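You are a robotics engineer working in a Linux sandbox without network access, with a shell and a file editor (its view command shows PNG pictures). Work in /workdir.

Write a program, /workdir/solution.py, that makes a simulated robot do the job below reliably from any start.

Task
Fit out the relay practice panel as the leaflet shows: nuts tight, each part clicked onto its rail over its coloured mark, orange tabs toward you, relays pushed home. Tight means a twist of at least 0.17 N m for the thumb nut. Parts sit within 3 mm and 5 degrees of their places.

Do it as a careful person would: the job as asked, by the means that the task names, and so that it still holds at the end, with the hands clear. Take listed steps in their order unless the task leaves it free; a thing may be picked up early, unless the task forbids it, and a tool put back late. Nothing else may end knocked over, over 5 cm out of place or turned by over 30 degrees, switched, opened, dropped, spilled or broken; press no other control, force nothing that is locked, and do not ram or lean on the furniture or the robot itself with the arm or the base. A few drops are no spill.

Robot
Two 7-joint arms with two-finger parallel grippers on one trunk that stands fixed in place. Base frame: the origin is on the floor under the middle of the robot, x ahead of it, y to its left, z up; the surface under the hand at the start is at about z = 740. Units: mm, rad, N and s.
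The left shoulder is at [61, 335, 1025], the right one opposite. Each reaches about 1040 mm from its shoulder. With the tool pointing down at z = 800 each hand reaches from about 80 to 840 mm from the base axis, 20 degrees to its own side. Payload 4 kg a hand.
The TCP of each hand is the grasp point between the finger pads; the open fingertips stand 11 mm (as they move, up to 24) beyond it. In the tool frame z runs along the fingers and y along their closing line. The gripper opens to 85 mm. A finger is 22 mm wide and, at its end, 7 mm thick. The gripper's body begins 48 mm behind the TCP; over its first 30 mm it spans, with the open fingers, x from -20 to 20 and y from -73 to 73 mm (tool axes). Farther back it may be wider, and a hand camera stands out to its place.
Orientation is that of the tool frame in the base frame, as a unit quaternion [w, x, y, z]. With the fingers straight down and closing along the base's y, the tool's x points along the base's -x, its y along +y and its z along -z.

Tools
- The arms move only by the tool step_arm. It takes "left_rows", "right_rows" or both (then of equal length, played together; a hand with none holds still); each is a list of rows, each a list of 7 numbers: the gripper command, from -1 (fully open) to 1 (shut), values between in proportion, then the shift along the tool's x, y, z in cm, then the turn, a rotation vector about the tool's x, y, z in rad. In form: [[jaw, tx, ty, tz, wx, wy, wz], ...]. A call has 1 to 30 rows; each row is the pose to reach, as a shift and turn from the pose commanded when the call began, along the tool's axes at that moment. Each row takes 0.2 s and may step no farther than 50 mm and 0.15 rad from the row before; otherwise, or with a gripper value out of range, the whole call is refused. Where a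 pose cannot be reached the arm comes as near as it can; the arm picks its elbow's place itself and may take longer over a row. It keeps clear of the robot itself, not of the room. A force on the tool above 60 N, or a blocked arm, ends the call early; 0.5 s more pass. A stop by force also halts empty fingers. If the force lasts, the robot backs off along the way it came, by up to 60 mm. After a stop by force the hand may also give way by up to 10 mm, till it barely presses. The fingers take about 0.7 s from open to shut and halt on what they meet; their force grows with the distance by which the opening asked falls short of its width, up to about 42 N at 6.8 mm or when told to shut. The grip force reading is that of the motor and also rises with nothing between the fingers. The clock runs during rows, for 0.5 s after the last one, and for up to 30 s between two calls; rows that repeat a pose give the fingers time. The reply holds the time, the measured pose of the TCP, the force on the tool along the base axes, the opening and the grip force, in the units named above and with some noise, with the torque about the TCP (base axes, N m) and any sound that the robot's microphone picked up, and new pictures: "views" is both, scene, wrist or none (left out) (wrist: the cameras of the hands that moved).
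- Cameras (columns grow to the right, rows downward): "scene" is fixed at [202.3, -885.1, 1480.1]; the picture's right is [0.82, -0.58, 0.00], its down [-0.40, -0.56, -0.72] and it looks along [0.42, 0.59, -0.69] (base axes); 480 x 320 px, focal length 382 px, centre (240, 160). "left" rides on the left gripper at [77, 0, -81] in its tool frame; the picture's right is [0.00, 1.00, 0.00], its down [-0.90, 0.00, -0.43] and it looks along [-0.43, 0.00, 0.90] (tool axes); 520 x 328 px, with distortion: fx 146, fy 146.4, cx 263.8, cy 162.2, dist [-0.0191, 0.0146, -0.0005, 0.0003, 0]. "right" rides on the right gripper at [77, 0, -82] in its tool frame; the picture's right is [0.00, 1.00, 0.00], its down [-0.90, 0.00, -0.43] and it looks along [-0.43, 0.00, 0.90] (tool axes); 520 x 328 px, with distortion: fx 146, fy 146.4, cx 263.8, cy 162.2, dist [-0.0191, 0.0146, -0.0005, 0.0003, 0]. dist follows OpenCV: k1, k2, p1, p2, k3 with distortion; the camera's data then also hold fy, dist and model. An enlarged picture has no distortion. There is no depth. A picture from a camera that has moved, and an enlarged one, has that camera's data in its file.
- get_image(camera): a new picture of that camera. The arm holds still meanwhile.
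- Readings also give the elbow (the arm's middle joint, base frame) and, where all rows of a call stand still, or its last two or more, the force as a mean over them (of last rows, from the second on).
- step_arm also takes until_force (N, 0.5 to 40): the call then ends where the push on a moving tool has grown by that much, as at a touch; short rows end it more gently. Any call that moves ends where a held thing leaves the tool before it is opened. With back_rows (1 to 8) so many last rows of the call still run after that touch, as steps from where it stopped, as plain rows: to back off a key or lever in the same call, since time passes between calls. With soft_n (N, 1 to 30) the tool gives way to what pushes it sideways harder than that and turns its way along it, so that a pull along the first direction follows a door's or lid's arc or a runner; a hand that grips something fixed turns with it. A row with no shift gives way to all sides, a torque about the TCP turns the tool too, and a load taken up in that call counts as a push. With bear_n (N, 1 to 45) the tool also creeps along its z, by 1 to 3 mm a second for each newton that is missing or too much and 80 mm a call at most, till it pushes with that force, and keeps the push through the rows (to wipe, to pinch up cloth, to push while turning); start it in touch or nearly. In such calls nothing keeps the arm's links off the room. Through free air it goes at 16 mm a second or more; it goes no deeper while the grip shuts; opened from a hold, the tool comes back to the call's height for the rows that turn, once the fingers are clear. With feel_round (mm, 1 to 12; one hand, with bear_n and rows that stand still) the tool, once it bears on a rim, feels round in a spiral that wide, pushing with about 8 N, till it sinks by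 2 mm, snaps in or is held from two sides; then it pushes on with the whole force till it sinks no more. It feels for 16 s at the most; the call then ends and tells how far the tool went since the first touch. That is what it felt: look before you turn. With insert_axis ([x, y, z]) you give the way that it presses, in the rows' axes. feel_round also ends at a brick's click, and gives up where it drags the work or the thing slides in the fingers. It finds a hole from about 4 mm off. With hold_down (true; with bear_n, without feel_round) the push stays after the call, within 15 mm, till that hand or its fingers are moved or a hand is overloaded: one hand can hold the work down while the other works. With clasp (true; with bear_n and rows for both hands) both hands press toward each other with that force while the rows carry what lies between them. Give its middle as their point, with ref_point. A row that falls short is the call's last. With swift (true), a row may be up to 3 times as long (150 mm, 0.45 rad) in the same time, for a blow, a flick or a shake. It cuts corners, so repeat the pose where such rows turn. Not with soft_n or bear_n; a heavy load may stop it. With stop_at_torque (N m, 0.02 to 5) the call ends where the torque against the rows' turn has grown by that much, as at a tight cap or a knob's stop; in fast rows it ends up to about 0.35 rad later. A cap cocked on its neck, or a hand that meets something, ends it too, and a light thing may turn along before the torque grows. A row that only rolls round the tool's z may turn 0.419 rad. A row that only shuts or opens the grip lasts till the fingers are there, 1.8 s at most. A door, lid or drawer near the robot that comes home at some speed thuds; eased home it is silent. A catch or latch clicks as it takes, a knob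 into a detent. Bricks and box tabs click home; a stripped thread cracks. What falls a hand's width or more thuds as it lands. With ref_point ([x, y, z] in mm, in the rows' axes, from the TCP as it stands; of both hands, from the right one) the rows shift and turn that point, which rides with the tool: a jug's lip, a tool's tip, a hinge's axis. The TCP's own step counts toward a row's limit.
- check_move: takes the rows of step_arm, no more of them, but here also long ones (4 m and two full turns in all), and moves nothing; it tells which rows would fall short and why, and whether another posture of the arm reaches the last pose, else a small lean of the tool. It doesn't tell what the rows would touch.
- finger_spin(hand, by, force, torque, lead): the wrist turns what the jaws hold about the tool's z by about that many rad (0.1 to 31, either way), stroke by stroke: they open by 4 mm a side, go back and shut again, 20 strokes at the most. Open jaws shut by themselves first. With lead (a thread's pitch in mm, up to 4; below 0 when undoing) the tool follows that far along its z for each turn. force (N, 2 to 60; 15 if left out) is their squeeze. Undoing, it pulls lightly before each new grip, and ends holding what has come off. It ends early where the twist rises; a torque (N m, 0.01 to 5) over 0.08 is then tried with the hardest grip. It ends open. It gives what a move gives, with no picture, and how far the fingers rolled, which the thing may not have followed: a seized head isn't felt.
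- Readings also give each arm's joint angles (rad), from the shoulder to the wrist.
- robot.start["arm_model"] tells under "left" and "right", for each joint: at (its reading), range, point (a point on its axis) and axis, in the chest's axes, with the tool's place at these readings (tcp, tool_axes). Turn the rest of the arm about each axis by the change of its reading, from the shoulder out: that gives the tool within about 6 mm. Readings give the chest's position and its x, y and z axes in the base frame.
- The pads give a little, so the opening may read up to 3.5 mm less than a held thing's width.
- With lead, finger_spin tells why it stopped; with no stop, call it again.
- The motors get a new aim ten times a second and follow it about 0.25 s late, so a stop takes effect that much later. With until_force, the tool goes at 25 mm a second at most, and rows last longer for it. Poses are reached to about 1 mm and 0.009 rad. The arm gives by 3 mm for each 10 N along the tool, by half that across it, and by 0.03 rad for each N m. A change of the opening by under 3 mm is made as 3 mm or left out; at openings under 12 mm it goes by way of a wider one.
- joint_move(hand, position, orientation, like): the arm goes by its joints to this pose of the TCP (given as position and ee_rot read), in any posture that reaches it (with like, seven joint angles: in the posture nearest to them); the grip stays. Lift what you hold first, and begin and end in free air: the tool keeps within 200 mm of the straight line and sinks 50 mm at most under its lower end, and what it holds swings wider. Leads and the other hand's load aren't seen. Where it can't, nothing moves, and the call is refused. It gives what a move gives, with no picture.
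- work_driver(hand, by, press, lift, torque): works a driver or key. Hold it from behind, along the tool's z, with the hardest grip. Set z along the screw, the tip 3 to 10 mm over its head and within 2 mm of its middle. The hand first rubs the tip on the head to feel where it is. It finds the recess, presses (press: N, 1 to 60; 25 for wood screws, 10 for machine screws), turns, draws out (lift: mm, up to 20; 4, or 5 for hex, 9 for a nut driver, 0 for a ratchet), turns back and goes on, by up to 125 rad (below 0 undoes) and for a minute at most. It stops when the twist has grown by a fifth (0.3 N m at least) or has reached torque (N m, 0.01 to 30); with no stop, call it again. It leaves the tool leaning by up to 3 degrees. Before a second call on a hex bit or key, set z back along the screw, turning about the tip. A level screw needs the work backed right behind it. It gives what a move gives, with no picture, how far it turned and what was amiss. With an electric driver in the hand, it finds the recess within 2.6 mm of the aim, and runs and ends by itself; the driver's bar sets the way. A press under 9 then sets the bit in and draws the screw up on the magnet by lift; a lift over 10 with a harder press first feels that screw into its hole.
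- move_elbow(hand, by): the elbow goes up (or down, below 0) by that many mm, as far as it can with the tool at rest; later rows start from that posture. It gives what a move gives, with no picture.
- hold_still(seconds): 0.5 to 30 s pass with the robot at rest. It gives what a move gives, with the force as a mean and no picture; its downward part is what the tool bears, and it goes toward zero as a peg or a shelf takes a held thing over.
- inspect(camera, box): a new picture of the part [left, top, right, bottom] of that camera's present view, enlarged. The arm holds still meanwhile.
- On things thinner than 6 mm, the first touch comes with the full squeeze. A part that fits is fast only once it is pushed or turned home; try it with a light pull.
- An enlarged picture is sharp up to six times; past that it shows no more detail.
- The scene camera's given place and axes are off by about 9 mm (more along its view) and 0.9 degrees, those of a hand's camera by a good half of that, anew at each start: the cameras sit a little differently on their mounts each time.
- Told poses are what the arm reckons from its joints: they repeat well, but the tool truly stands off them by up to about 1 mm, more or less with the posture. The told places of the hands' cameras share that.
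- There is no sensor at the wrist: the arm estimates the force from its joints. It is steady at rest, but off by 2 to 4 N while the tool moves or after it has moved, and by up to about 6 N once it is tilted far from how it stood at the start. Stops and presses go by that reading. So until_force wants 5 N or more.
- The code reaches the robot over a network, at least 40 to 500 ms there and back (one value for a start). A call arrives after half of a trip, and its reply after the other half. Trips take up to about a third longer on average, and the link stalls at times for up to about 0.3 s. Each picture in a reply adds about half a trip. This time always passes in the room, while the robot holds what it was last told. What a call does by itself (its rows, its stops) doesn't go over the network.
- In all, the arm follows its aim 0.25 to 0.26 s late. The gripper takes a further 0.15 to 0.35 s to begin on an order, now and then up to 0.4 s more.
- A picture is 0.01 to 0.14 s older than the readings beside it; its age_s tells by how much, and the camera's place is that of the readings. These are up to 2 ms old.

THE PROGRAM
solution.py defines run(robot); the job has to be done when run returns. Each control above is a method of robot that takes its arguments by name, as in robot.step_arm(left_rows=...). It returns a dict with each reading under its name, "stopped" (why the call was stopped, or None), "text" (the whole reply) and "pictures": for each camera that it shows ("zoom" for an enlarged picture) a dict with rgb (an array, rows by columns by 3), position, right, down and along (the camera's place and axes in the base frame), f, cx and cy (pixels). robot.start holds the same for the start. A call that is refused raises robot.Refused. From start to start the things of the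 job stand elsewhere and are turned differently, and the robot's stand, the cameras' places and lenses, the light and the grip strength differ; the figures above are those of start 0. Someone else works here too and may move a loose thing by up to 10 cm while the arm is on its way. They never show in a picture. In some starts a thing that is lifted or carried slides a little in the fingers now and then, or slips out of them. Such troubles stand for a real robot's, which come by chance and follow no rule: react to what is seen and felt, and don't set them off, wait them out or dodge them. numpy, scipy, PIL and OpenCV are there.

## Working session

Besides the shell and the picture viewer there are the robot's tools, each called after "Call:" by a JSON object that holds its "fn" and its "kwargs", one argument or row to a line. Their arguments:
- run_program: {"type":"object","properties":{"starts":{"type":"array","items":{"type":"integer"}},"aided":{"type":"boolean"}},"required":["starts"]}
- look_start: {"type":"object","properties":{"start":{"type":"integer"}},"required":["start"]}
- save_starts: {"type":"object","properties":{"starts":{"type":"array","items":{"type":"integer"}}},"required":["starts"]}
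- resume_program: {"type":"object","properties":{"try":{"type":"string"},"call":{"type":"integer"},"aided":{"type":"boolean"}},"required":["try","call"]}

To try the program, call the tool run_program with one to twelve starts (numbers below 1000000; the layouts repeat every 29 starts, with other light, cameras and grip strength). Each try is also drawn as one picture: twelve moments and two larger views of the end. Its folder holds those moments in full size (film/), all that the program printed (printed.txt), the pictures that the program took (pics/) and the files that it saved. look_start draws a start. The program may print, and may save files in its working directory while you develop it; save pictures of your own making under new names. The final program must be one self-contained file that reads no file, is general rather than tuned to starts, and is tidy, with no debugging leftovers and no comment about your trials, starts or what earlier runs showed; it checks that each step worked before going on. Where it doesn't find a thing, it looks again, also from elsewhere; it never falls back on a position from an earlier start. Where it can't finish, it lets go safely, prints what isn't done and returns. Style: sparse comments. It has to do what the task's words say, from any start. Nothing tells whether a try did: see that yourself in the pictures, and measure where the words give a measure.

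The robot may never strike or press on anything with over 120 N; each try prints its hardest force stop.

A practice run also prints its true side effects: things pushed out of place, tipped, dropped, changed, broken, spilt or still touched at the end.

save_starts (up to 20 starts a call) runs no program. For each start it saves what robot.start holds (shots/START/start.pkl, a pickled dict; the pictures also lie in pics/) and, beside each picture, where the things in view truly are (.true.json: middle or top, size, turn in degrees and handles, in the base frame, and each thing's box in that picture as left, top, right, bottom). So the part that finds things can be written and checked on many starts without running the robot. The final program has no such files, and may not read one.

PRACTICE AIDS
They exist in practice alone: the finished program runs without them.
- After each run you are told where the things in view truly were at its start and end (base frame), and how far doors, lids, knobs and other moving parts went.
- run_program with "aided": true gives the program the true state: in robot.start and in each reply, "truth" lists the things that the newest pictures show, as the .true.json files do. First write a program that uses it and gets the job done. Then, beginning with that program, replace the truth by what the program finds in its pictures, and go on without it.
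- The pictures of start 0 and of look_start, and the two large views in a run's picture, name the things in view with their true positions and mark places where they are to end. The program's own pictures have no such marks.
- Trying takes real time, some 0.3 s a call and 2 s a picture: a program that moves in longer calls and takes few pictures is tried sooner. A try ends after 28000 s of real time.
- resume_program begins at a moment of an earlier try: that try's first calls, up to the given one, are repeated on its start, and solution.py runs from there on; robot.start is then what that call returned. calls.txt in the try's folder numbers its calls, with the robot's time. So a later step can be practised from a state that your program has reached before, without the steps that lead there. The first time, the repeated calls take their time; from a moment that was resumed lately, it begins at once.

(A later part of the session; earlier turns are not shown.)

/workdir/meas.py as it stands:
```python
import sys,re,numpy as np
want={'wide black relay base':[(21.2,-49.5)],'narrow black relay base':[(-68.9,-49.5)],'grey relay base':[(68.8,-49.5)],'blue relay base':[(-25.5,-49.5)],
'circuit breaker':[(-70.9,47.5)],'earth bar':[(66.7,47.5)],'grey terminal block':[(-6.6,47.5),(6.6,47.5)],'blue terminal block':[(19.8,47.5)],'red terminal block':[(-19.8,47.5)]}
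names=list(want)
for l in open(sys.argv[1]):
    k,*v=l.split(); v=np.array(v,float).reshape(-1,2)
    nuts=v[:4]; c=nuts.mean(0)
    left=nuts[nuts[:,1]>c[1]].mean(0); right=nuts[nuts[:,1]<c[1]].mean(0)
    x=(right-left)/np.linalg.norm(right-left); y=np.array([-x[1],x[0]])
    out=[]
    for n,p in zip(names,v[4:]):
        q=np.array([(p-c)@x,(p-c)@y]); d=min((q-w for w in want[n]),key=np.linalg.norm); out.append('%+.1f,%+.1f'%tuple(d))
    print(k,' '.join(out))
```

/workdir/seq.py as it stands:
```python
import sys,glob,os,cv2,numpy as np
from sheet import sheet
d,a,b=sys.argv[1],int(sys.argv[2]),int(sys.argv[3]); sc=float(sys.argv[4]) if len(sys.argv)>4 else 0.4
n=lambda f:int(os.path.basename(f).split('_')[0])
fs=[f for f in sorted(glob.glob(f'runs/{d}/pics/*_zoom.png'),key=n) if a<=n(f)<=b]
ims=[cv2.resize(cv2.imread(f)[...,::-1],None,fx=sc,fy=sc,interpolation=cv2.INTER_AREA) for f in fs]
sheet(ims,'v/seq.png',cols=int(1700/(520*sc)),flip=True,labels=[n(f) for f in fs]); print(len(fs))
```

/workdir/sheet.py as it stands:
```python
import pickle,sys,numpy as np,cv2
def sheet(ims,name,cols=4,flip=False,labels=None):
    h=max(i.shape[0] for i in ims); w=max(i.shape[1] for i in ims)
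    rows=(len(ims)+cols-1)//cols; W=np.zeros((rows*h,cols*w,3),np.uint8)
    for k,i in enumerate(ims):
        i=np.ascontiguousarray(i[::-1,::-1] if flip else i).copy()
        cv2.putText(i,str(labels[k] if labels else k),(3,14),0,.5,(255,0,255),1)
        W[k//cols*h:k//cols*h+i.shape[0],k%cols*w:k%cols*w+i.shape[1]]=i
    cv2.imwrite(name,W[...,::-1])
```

View /workdir/v/mis0.png

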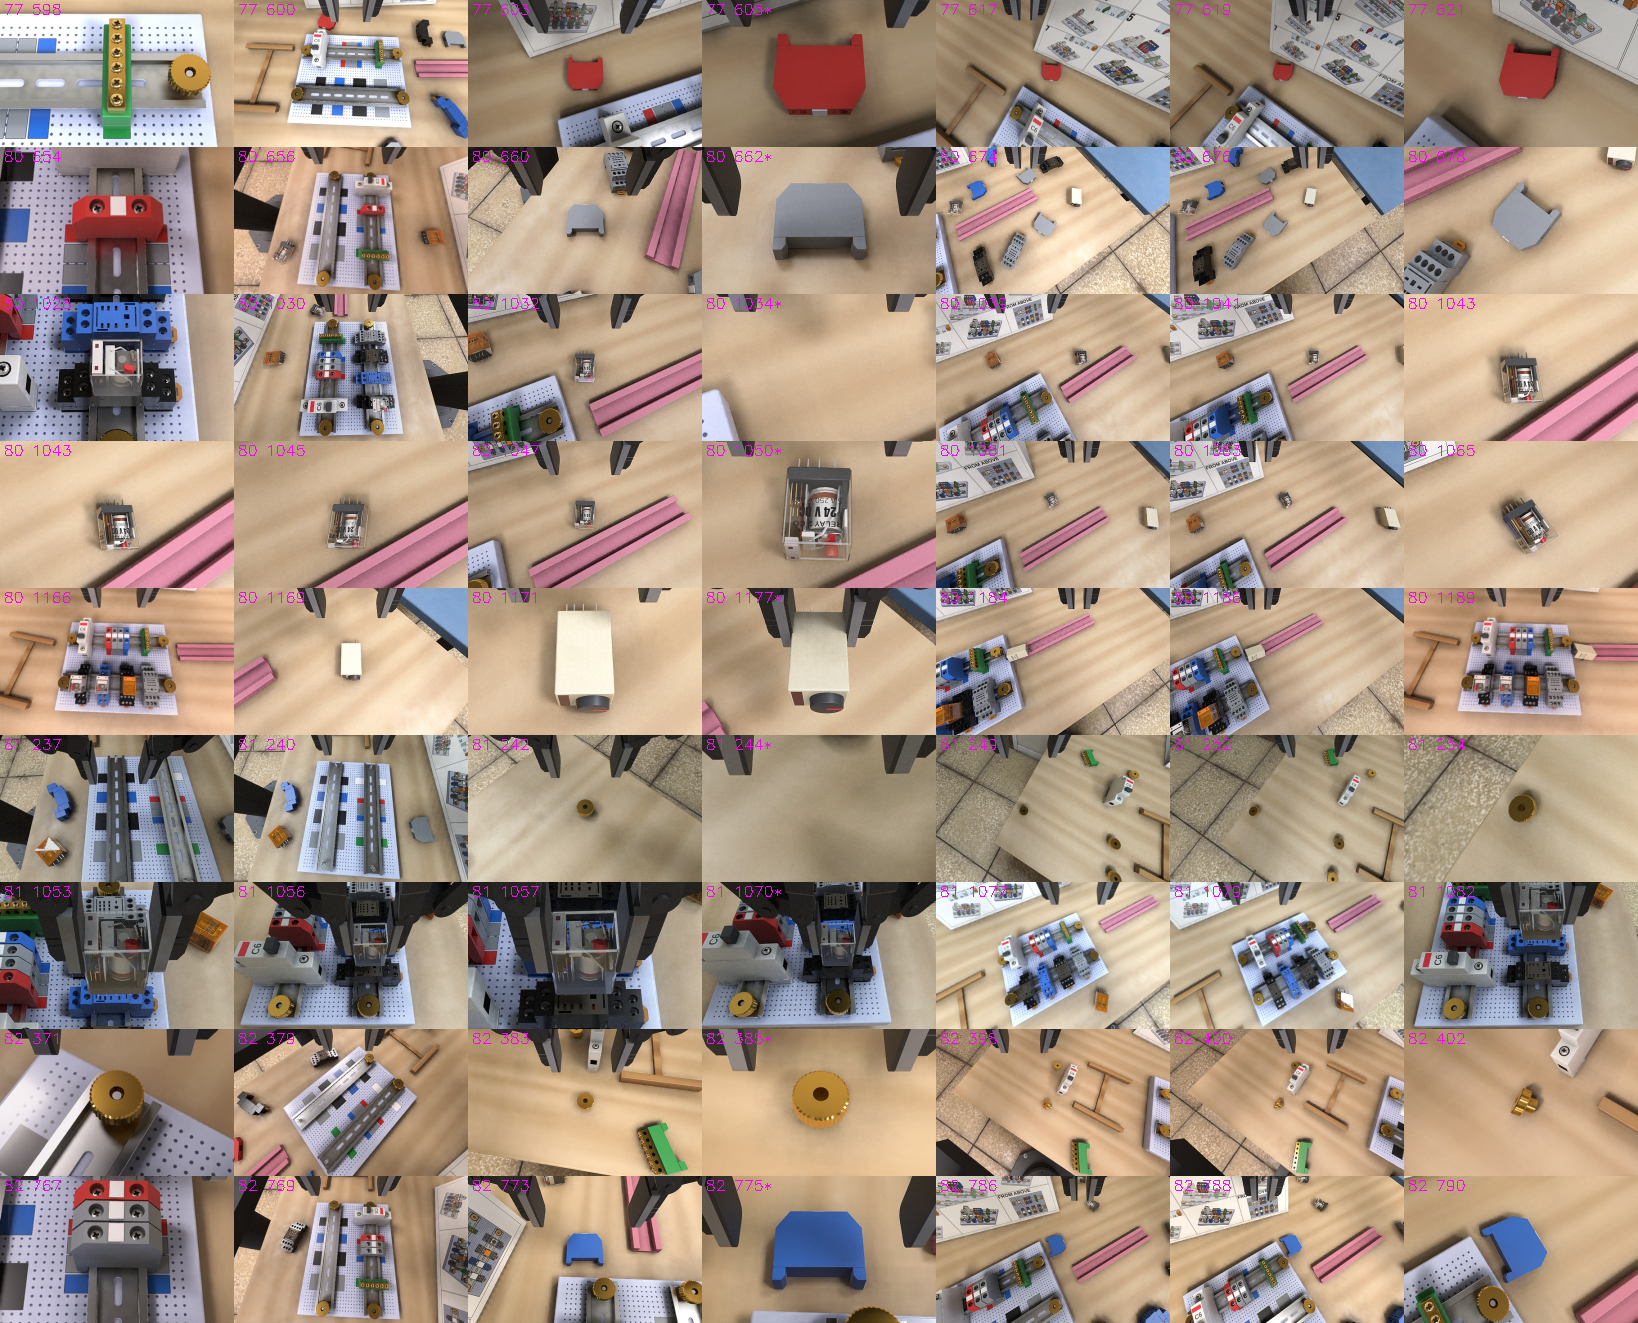

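View /workdir/v/mis1.png

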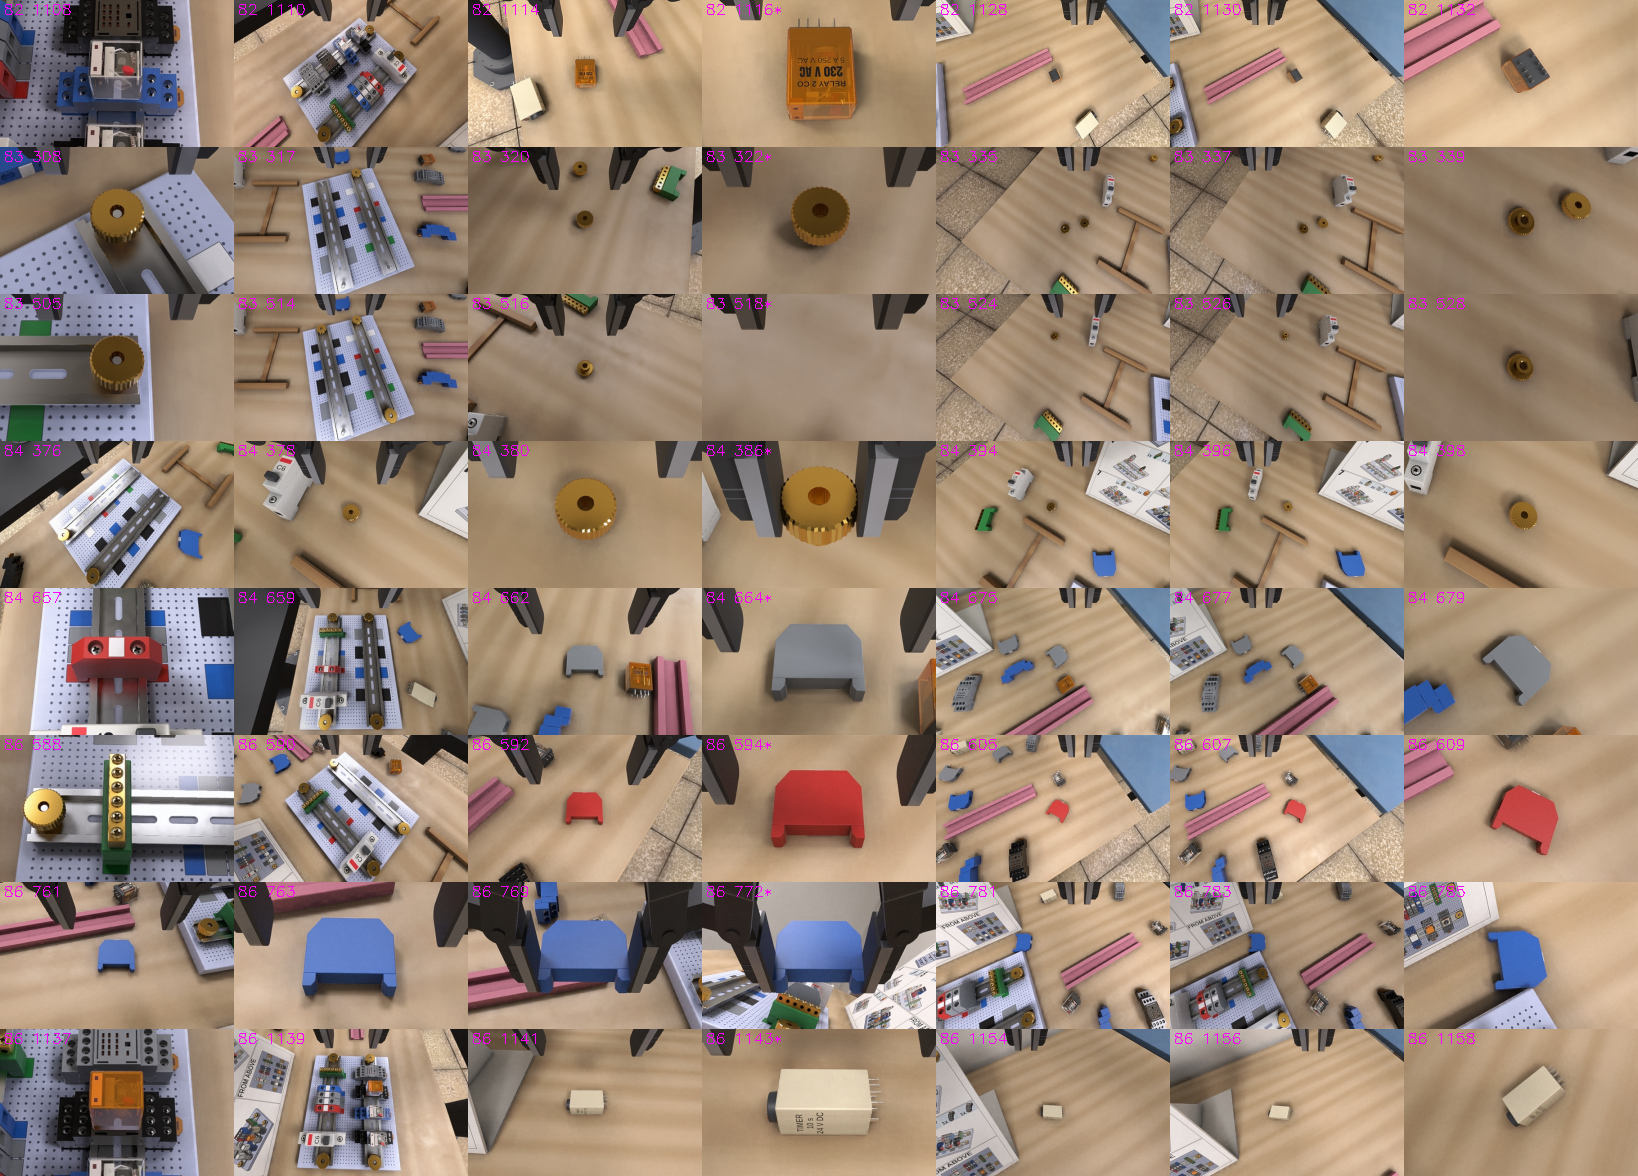

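View /workdir/v/ends.png

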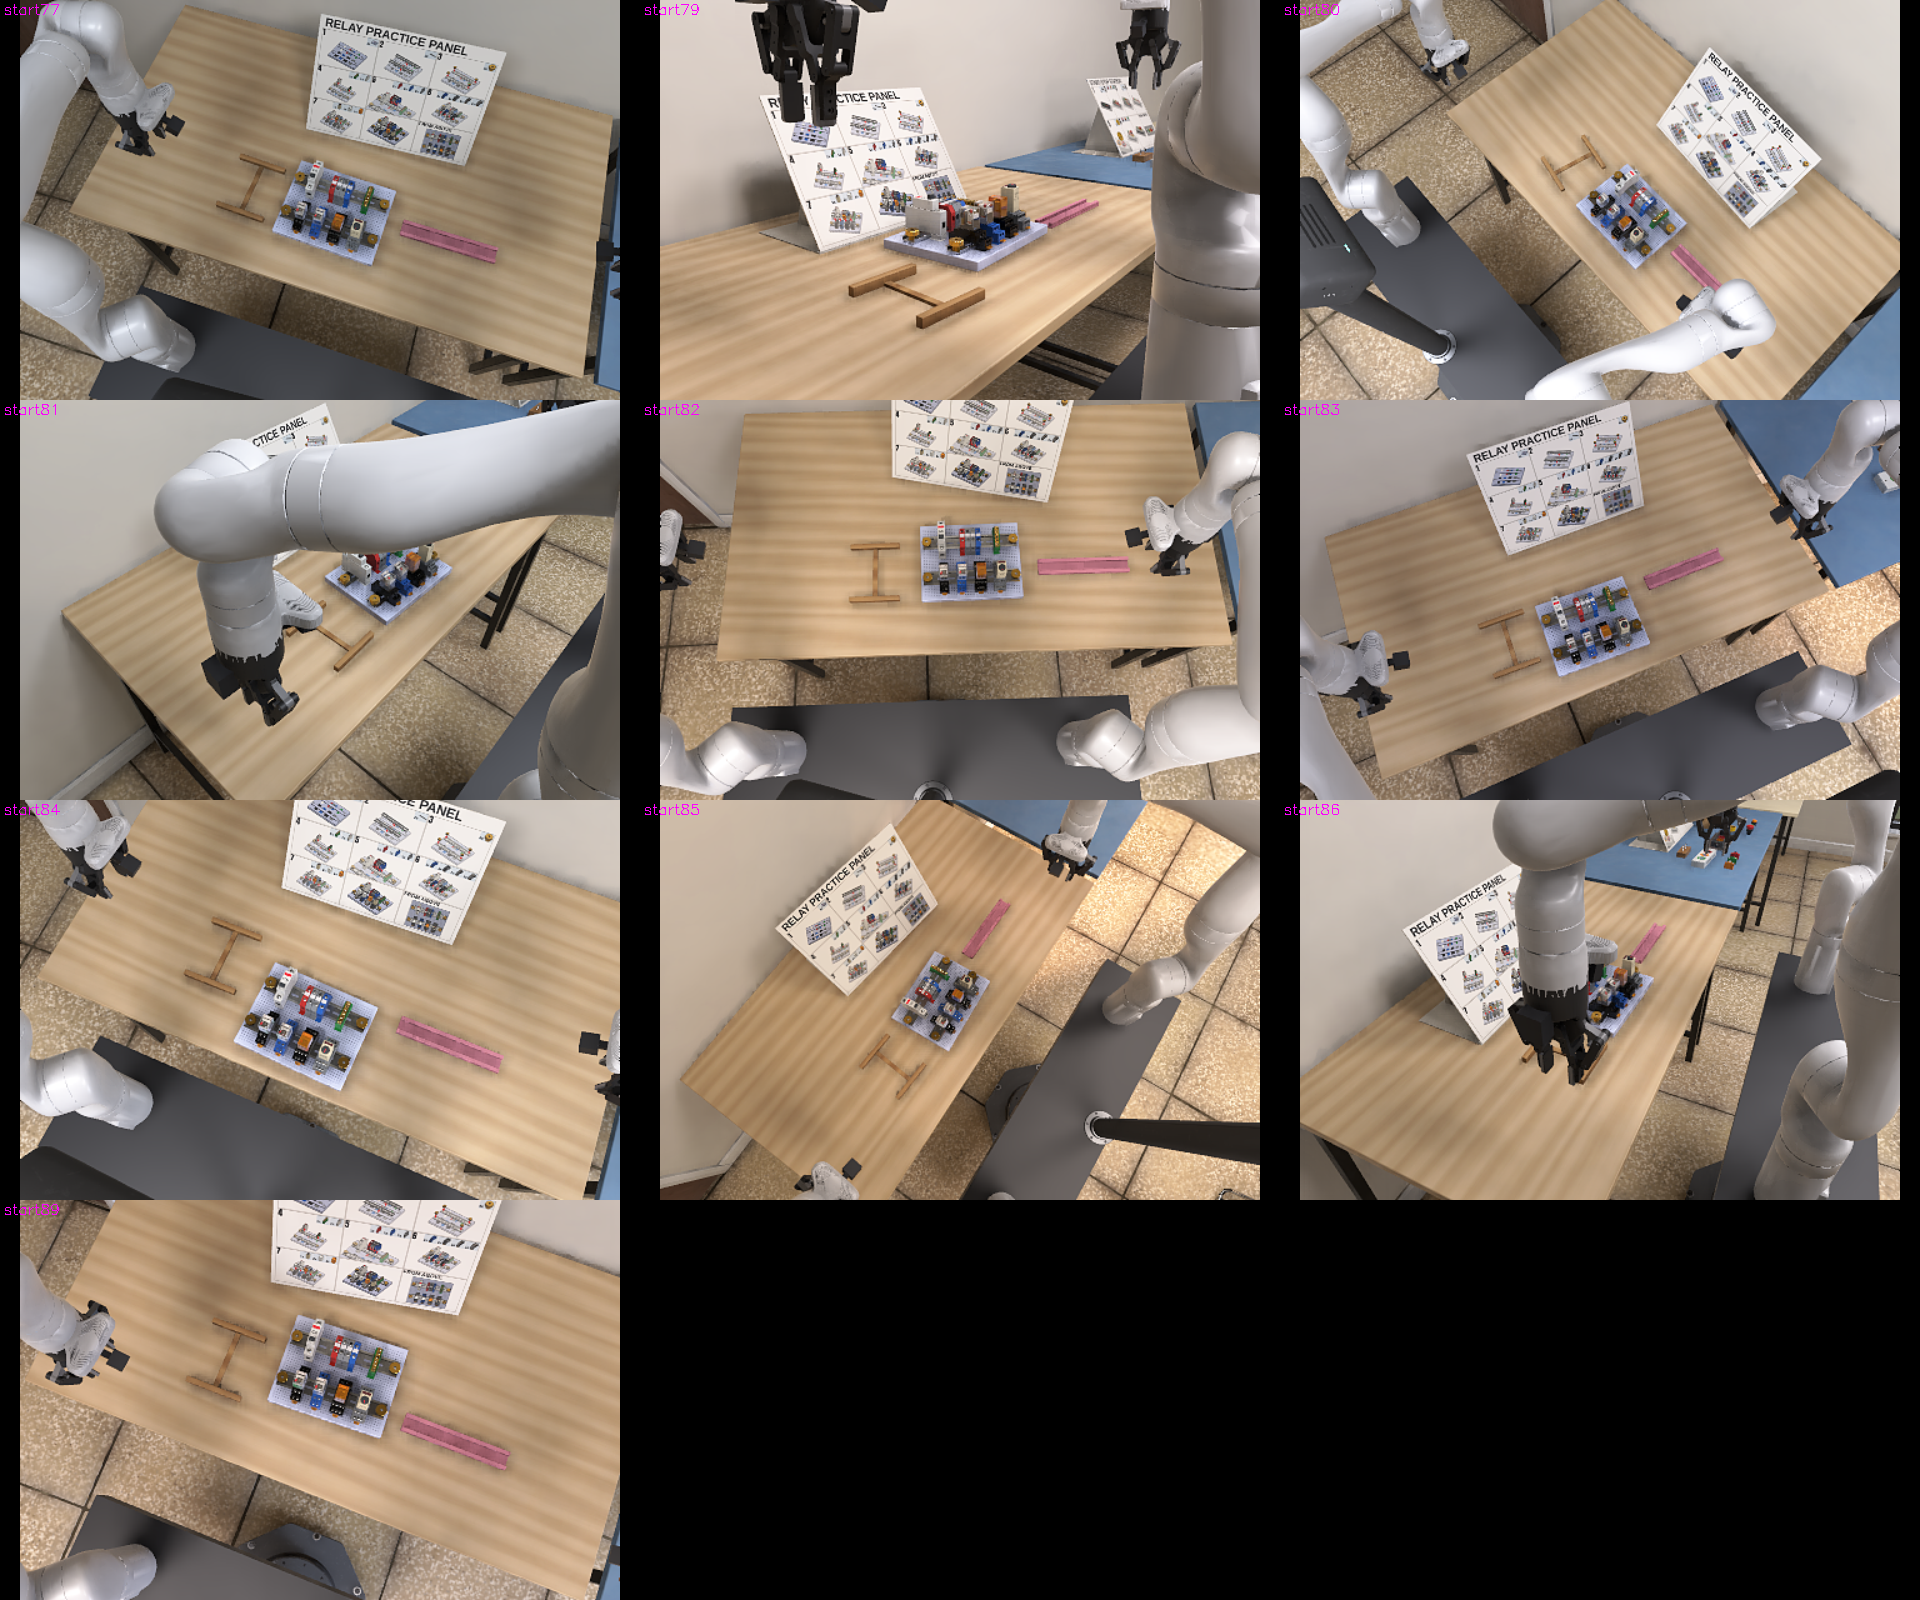

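```bash
cd /workdir && python3 seq.py 035_start81 1025 1130 0.62 && sed -n 990,1060p runs/035_start81/calls.txt | tr '\n' ';'
```

```text
31
990 2218.7 s inspect;991 2221.3 s step_arm;992 2223.8 s joint_move;993 2228.8 s step_arm;994 2229.0 s inspect;995 2229.5 s inspect;996 2230.9 s step_arm;997 2233.4 s step_arm;998 2233.6 s inspect;999 2234.1 s inspect;1000 2235.4 s step_arm;1001 2236.3 s step_arm;1002 2237.8 s step_arm;1003 2239.2 s step_arm;1004 2240.5 s step_arm;1005 2241.8 s step_arm;1006 2243.1 s step_arm;1007 2244.4 s step_arm;1008 2245.7 s step_arm;1009 2247.2 s step_arm;1010 2248.9 s step_arm;1011 2249.1 s inspect;1012 2250.6 s hold_still;1013 2251.8 s hold_still;1014 2253.2 s step_arm;1015 2260.3 s step_arm;1016 2261.8 s step_arm;1017 2264.4 s step_arm;1018 2264.5 s inspect;1019 2266.5 s step_arm;1020 2266.7 s inspect;1021 2276.1 s step_arm;1022 2282.0 s step_arm;1023 2282.2 s inspect;1024 2282.7 s inspect;1025 2284.2 s step_arm;1026 2286.7 s step_arm;1027 2286.9 s inspect;1028 2287.3 s inspect;1029 2288.6 s step_arm;1030 2289.5 s step_arm;1031 2291.1 s step_arm;1032 2292.4 s step_arm;1033 2293.7 s step_arm;1034 2295.1 s step_arm;1035 2296.3 s step_arm;1036 2297.7 s step_arm;1037 2299.0 s step_arm;1038 2300.3 s step_arm;1039 2301.8 s step_arm;1040 2303.2 s step_arm;1041 2305.1 s step_arm;1042 2305.8 s inspect;1043 2306.3 s inspect;1044 2310.9 s step_arm;1045 2311.1 s inspect;1046 2314.9 s step_arm;1047 2318.3 s joint_move;1048 2322.5 s step_arm;1049 2322.7 s inspect;1050 2324.4 s step_arm;1051 2324.6 s inspect;1052 2327.2 s step_arm;1053 2328.3 s step_arm;1054 2330.0 s step_arm;1055 2331.3 s step_arm;1056 2333.6 s step_arm;1057 2333.9 s inspect;1058 2337.8 s step_arm;1059 2338.0 s inspect;1060 2344.4 s step_arm;
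```

View /workdir/v/seq.png

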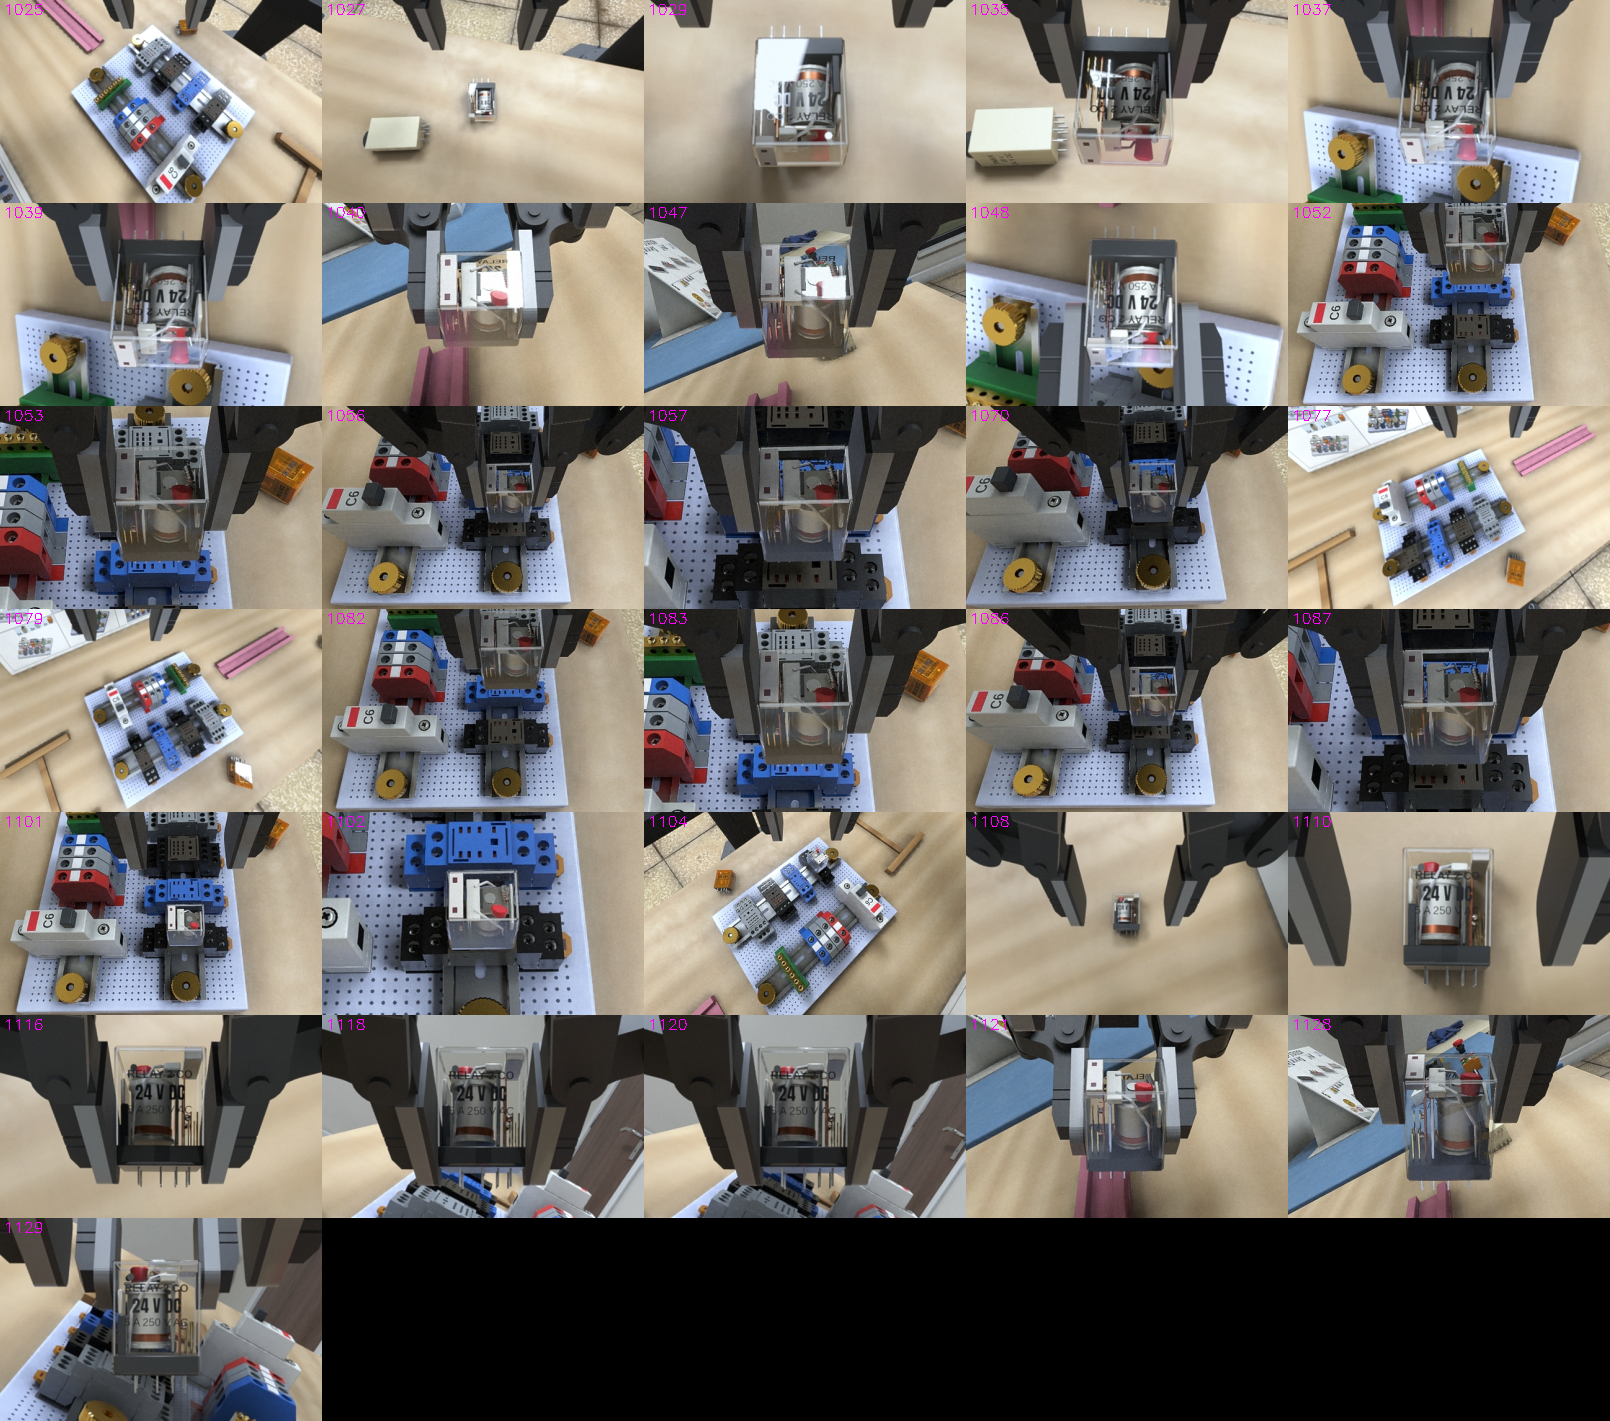

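```bash
cd /workdir; cat src/t_drop.py src/t_run.py tr.sh lg.sh; sed -n 1,131p src/t_log.py
```

```text
DROP=dict(n=0,searches=0); rng=np.random.default_rng(int(time.time()*1000)%100000)
@spy(Fitter,'tighten')
def _(f,b,nut,r): nut.frame=nut.frame@shift(z=THREAD); return True
class GiveUp(Exception): pass
@spy(Fitter,'search')
def _(f,b,*p):
    DROP['searches']+=1
    if DROP['searches']>4: raise GiveUp()
    f(b,*p)
    if b.missing(): DROP['searches']+=2
@spy(Fitter,'seat')
def _(f,b,a,s):
    if DROP['n']:
        DROP['n']-=1
        b.travel(a,a.eased(shift(*rng.uniform(-45,45,2),HOVER)@b.plate@s@a.grip.tool))
        b.last_place=a.held[:3,3]; log('DROP',NAME[a.load.kind],b.last_place)
        a.set_gap(a.gap+20); a.load=None; a.rest(1); return False
    return f(b,a,s)
@spy(Fitter,'fit_part')
def _(f,b,st):
    DROP.update(n=int(rng.random()<(.5 if st.kind.shape in(RAIL,NUT) else .8)),searches=0)
    try: return f(b,st)
    except (GiveUp,Trouble) as e:
        log('GIVE UP',st.name,e); b.recover(); b.clear_hands()
        if st.kind.shape is RAIL: raise Trouble('rail')
        if not b.missing()[st.kind]: b.loose.remove(min((t for t in b.loose if t.kind is st.kind),key=lambda t:apart(t.frame,b.plate)[0]))
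        DROP.setdefault('lost',collections.Counter()).update(b.missing())
@spy(Fitter,'missing')
def _(f,b): return f(b)-DROP.get('lost',collections.Counter())
final_run=run; T0=time.time()
def run(robot):
    STATE['start']=dict(robot.start)
    try: final_run(Spy(robot))
    except Exception: log(traceback.format_exc()); print('CRASHED')
    log('end real %.0f cpu %.0f MB %.0f'%(time.time()-T0,time.process_time(),resource.getrusage(0).ru_maxrss/1e3))
#!/bin/bash
for d in "$@"; do echo "== $d $(tail -1 $d/log.txt)"; awk '/=====/{part=$4" "$5} /TROUBLE|push False|SHIFTED|GUISE|PRESS ON TOP|set_aside|stock: missing \[.+\]|Traceback/{print part": "$0}' $d/log.txt | sed 's/ real//; s/@.*persist/@/; s/  */ /g' | cut -c1-${W:-170} | head -${N:-14}; done
#!/bin/bash
awk -v a=$2 -v b=$3 '$1>=a && $1<=b' runs/$1/log.txt | sed 's/@.*persist/@/; s/  */ /g; s/\[ /[/g; s/ \]/]/g' | cut -c1-${W:-190}


import pickle,time,builtins,traceback,resource
np.set_printoptions(precision=1,suppress=True,linewidth=200)
cv2.setNumThreads(1)
DEG=np.array([1,1,1,57.3,57.3,57.3])
NAME={k:n for n,k in KINDS.items()}; NAME[CHANNEL_KIND]='channel'
LOG=open('log.txt','w',buffering=1); STATE=dict(clock=0,calls=0,truth=None,pic=0)
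def log(*a): builtins.print('%4d %5.0f'%(STATE['calls'],STATE['clock']),*[('%.2f'%x if isinstance(x,(float,np.floating)) else x) for x in a],file=LOG)
SHAPES={id(v):n for n,v in list(globals().items()) if isinstance(v,Shape)}
def dump(v): return dict(png=cv2.imencode('.png',v.rgb)[1],f=v.f,c=v.centre,camera=v.camera,tool=v.tool,wood=v.wood,gap=v.gap,truth=v.truth,n=v.n,blockers=[(SHAPES[id(s)],f) for s,f in v.blockers[2:] if id(s) in SHAPES])
def save(tag,**d):
    b=pickle.dumps((tag,d)); STATE['bytes']=STATE.get('bytes',0)+len(b); open('data%02d.pkl'%(STATE['bytes']//25e6),'ab').write(b)
class Spy:
    def __init__(s,r): s.r=r; s.start=r.start; s.Refused=r.Refused
    def __getattr__(s,n):
        def f(**k):
            STATE['calls']+=1
            r=getattr(s.r,n)(**k); STATE['clock']=r.get('clock',STATE['clock']); STATE['reply']=r
            if n=='inspect': STATE['truth']=r.get('truth')
            extra=[l for l in r['text'].split('\n') if 'heard' in l or 'out of reach' in l]
            if r['stopped'] and 'as much as was asked' not in r['stopped'] or extra: log('     >',n,r['stopped'],extra)
            return r
        return f
def spy(owner,name):
    def deco(g):
        f=owner[name] if isinstance(owner,dict) else getattr(owner,name)
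        h=lambda *a,**k: g(f,*a,**k)
        owner.__setitem__(name,h) if isinstance(owner,dict) else setattr(owner,name,h)
    return deco
@spy(Arm,'look')
def _(f,a,*r,**k):
    v=f(a,*r,**k); v.gap=a.gap; v.truth=STATE['truth']; v.n=STATE['calls']; return v
@spy(Trouble,'__init__')
def _(f,s,*a): log('TROUBLE',*a,'@',' '.join(x.name for x in traceback.extract_stack()[:-2] if x.name not in('_','<lambda>'))[-70:]); f(s,*a)
@spy(globals(),'solve_mount')
def _(f,s): r=f(s); log('mount',r[0][:3,3],r[1][:3,3],np.degrees(heading(r[1])),r[2]); return r
@spy(globals(),'identify')
def _(f,kinds,place,views,*a,**k):
    t=time.process_time(); th=f(kinds,place,views,*a,**k)
    log('identify',np.array(place[:2]),len(kinds),'->',*([NAME[th.kind],th.likeness,th.middle,th.votes] if th else [None]),'%.1fs'%(time.process_time()-t))
    if len(views)==2: save('identify',place=place,views=[dump(v) for v in views],name=th and NAME[th.kind],frame=th and th.frame)
    return th
@spy(Bench,'take_stock')
def _(f,b,views,*a):
    save('stock',views=[dump(v) for v in views]); f(b,views,*a); log('stock: missing',[NAME[k] for k in b.missing()])
@spy(Bench,'sweep')
def _(f,b,*a):
    r=f(b,*a); save('sweep',views=[dump(v) for v in sum(r.values(),[])]); return r
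@spy(globals(),'search_plate')
def _(f,s,v,*a):
    r=f(s,v,*a); save('search_plate',views=[dump(v)]); log('search_plate',r[0][:3,3],np.degrees(heading(r[0])),r[1]); return r
def gs(g): return 'y%s z%s w%.0f'%(g.tool[:3,1].round().astype(int),g.tool[:3,2],g.width)
def snap(b): save('bench',plate=b.plate,top=b.top,fixtures=[(SHAPES[id(s)],f) for s,f in b.fixtures],loose=[(NAME[t.kind],t.frame,t.votes,t.likeness) for t in b.loose],fitted=[(NAME[t.kind],t.frame) for t in b.fitted],arms=[(a.mount_error,a.wood) for a in b.arms],start=STATE.pop('start',None),calls=STATE['calls'])
@spy(Fitter,'fit_part')
def _(f,b,st): log('=====',st.name,'real %.0f cpu %.0f'%(time.time()-T0,time.process_time())); snap(b); return f(b,st)
@spy(Fitter,'turn_to_face')
def _(f,b): log('===== turn'); snap(b); return f(b)
@spy(Fitter,'pick')
def _(f,b,t,h): log('pick',NAME[t.kind],t.middle,h.arm.name,gs(h.grip),'cost',h.cost,'room',h.room); return f(b,t,h)
@spy(Fitter,'take')
def _(f,b,a,t,g):
    e=offset(t.frame@g.tool,a.tool)*DEG
    try: return f(b,a,t,g)
    finally: log('  take',e,'gap',a.gap,'F',a.force)
@spy(Fitter,'hand_over')
def _(f,b,a,h): log('hand_over',h.frame[:3,3],gs(h.grip),h.cost); return f(b,a,h)
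@spy(Fitter,'set_aside')
def _(f,b,a,*w): a.load and log('set_aside'); return f(b,a,*w)
@spy(Fitter,'seat')
def _(f,b,a,s):
    log('seat',a.name,gs(a.grip)); STATE['seat']=(b,s)
    try: return f(b,a,s)
    finally: STATE['seat']=None
@spy(Fitter,'press_on_top')
def _(f,*a): log('PRESS ON TOP'); return f(*a)
@spy(Fitter,'check_load')
def _(f,*a):
    x=f(*a)
    if not x: log('  SHIFTED',a[1].load.in_doubt)
    return x
def where(a):
    b,s=STATE['seat']; p=inv(b.plate)@a.held; return np.r_[(p-s)[:3,3],rotvec(p[:3,:3]@s[:3,:3].T)]*DEG
@spy(Arm,'feel')
def _(f,a,*r,**k):
    x=f(a,*r,**k)
    if STATE.get('seat') and a.load and (x or where(a)[2]<8): log('  touch' if x else '  no touch',where(a),'F',a.force)
    elif x: log('  touch',offset(r[0],a.tool)*DEG,a.force)
    return x
@spy(Fitter,'push_home')
def _(f,b,a,*u):
    STATE['trace']=tr=[]; x=f(b,a,*u); STATE['trace']=None; log('  push',x,' '.join('%.1f:%.0f'%(w[2],F[2]) for w,F in tr),'side',tr[-2][1][:2] if len(tr)>1 else '',where(a)); return x
@spy(Arm,'call')
def _(f,a,c,**k):
    r=f(a,c,**k)
    if STATE.get('trace') is not None: STATE['trace'].append((where(a),a.force))
    if c=='finger_spin': log('  spin',r.get('fingers rolled'),r.get('strokes'),a.gap,a.force,r.get(a.name+'_torque'))
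    return r
@spy(globals(),'fit_in_hand')
def _(f,s,g,v):
    x,sc=f(s,g,v); log('  held',np.r_[v.tool[:3,:3].T@(apply(x,s.middle)-apply(g,s.middle)),v.tool[:3,:3].T@rotvec(x[:3,:3]@g[:3,:3].T)]*DEG,sc); save('held',shape=SHAPES[id(s)],guess=g,frame=x,views=[dump(v)]); return x,sc
@spy(Thing,'orient')
def _(f,t,vs):
    was=t.votes.any(); x=f(t,vs)
    if x and was: log('  GUISE CHANGED',t.votes)
    return x
@spy(globals(),'track_plate')
def _(f,s,v,g):
    x=f(s,v,g)
    if x is None or apart(g,x)[0]>2: log('  plate',None if x is None else offset(g,x)*DEG); save('plate',guess=g,frame=x,views=[dump(v)])
    return x
@spy(Fitter,'measure')
def _(f,b,a,t,*r):
    e,sc=f(b,a,t,*r); log('  SEATED',e*DEG,sc); return e,sc
@spy(Planner,'stroke')
def _(f,b,p): x=f(b,p); log('stroke',x[0].name,x[1][:2,3],len(x[2]),len(p),p[-1][:2,3],np.degrees(heading(p[-1]))); return x
@spy(globals(),'find_tumbled')
def _(f,kind,place,views,known,*a):
    t=time.process_time(); th=f(kind,place,views,known,*a)
    log('tumbled',NAME[kind],np.array(place),'->',*([th.likeness,th.middle,th.frame[2,:3],th.votes] if th else [None]),'%.1fs'%(time.process_time()-t))
    save('tumbled',place=place,views=[dump(v) for v in views],name=NAME[kind],frame=th and th.frame,known=[(SHAPES[id(s)],x) for s,x in known],patch=a[0] if a else None)
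    return th
@spy(globals(),'changed_patches')
def _(f,a,b,s,z,*k):
    r=f(a,b,s,z,*k); log('changes',[len(p) for p in r]); save('changes',views=[dump(a),dump(b)],shape=SHAPES[id(s)],frame=z); return r
@spy(Fitter,'recover')
def _(f,b):
    import sys
    e=sys.exc_info()[1]
    if e is not None and not isinstance(e,Trouble): log('TROUBLE Traceback',traceback.format_exc())
    return f(b)
```

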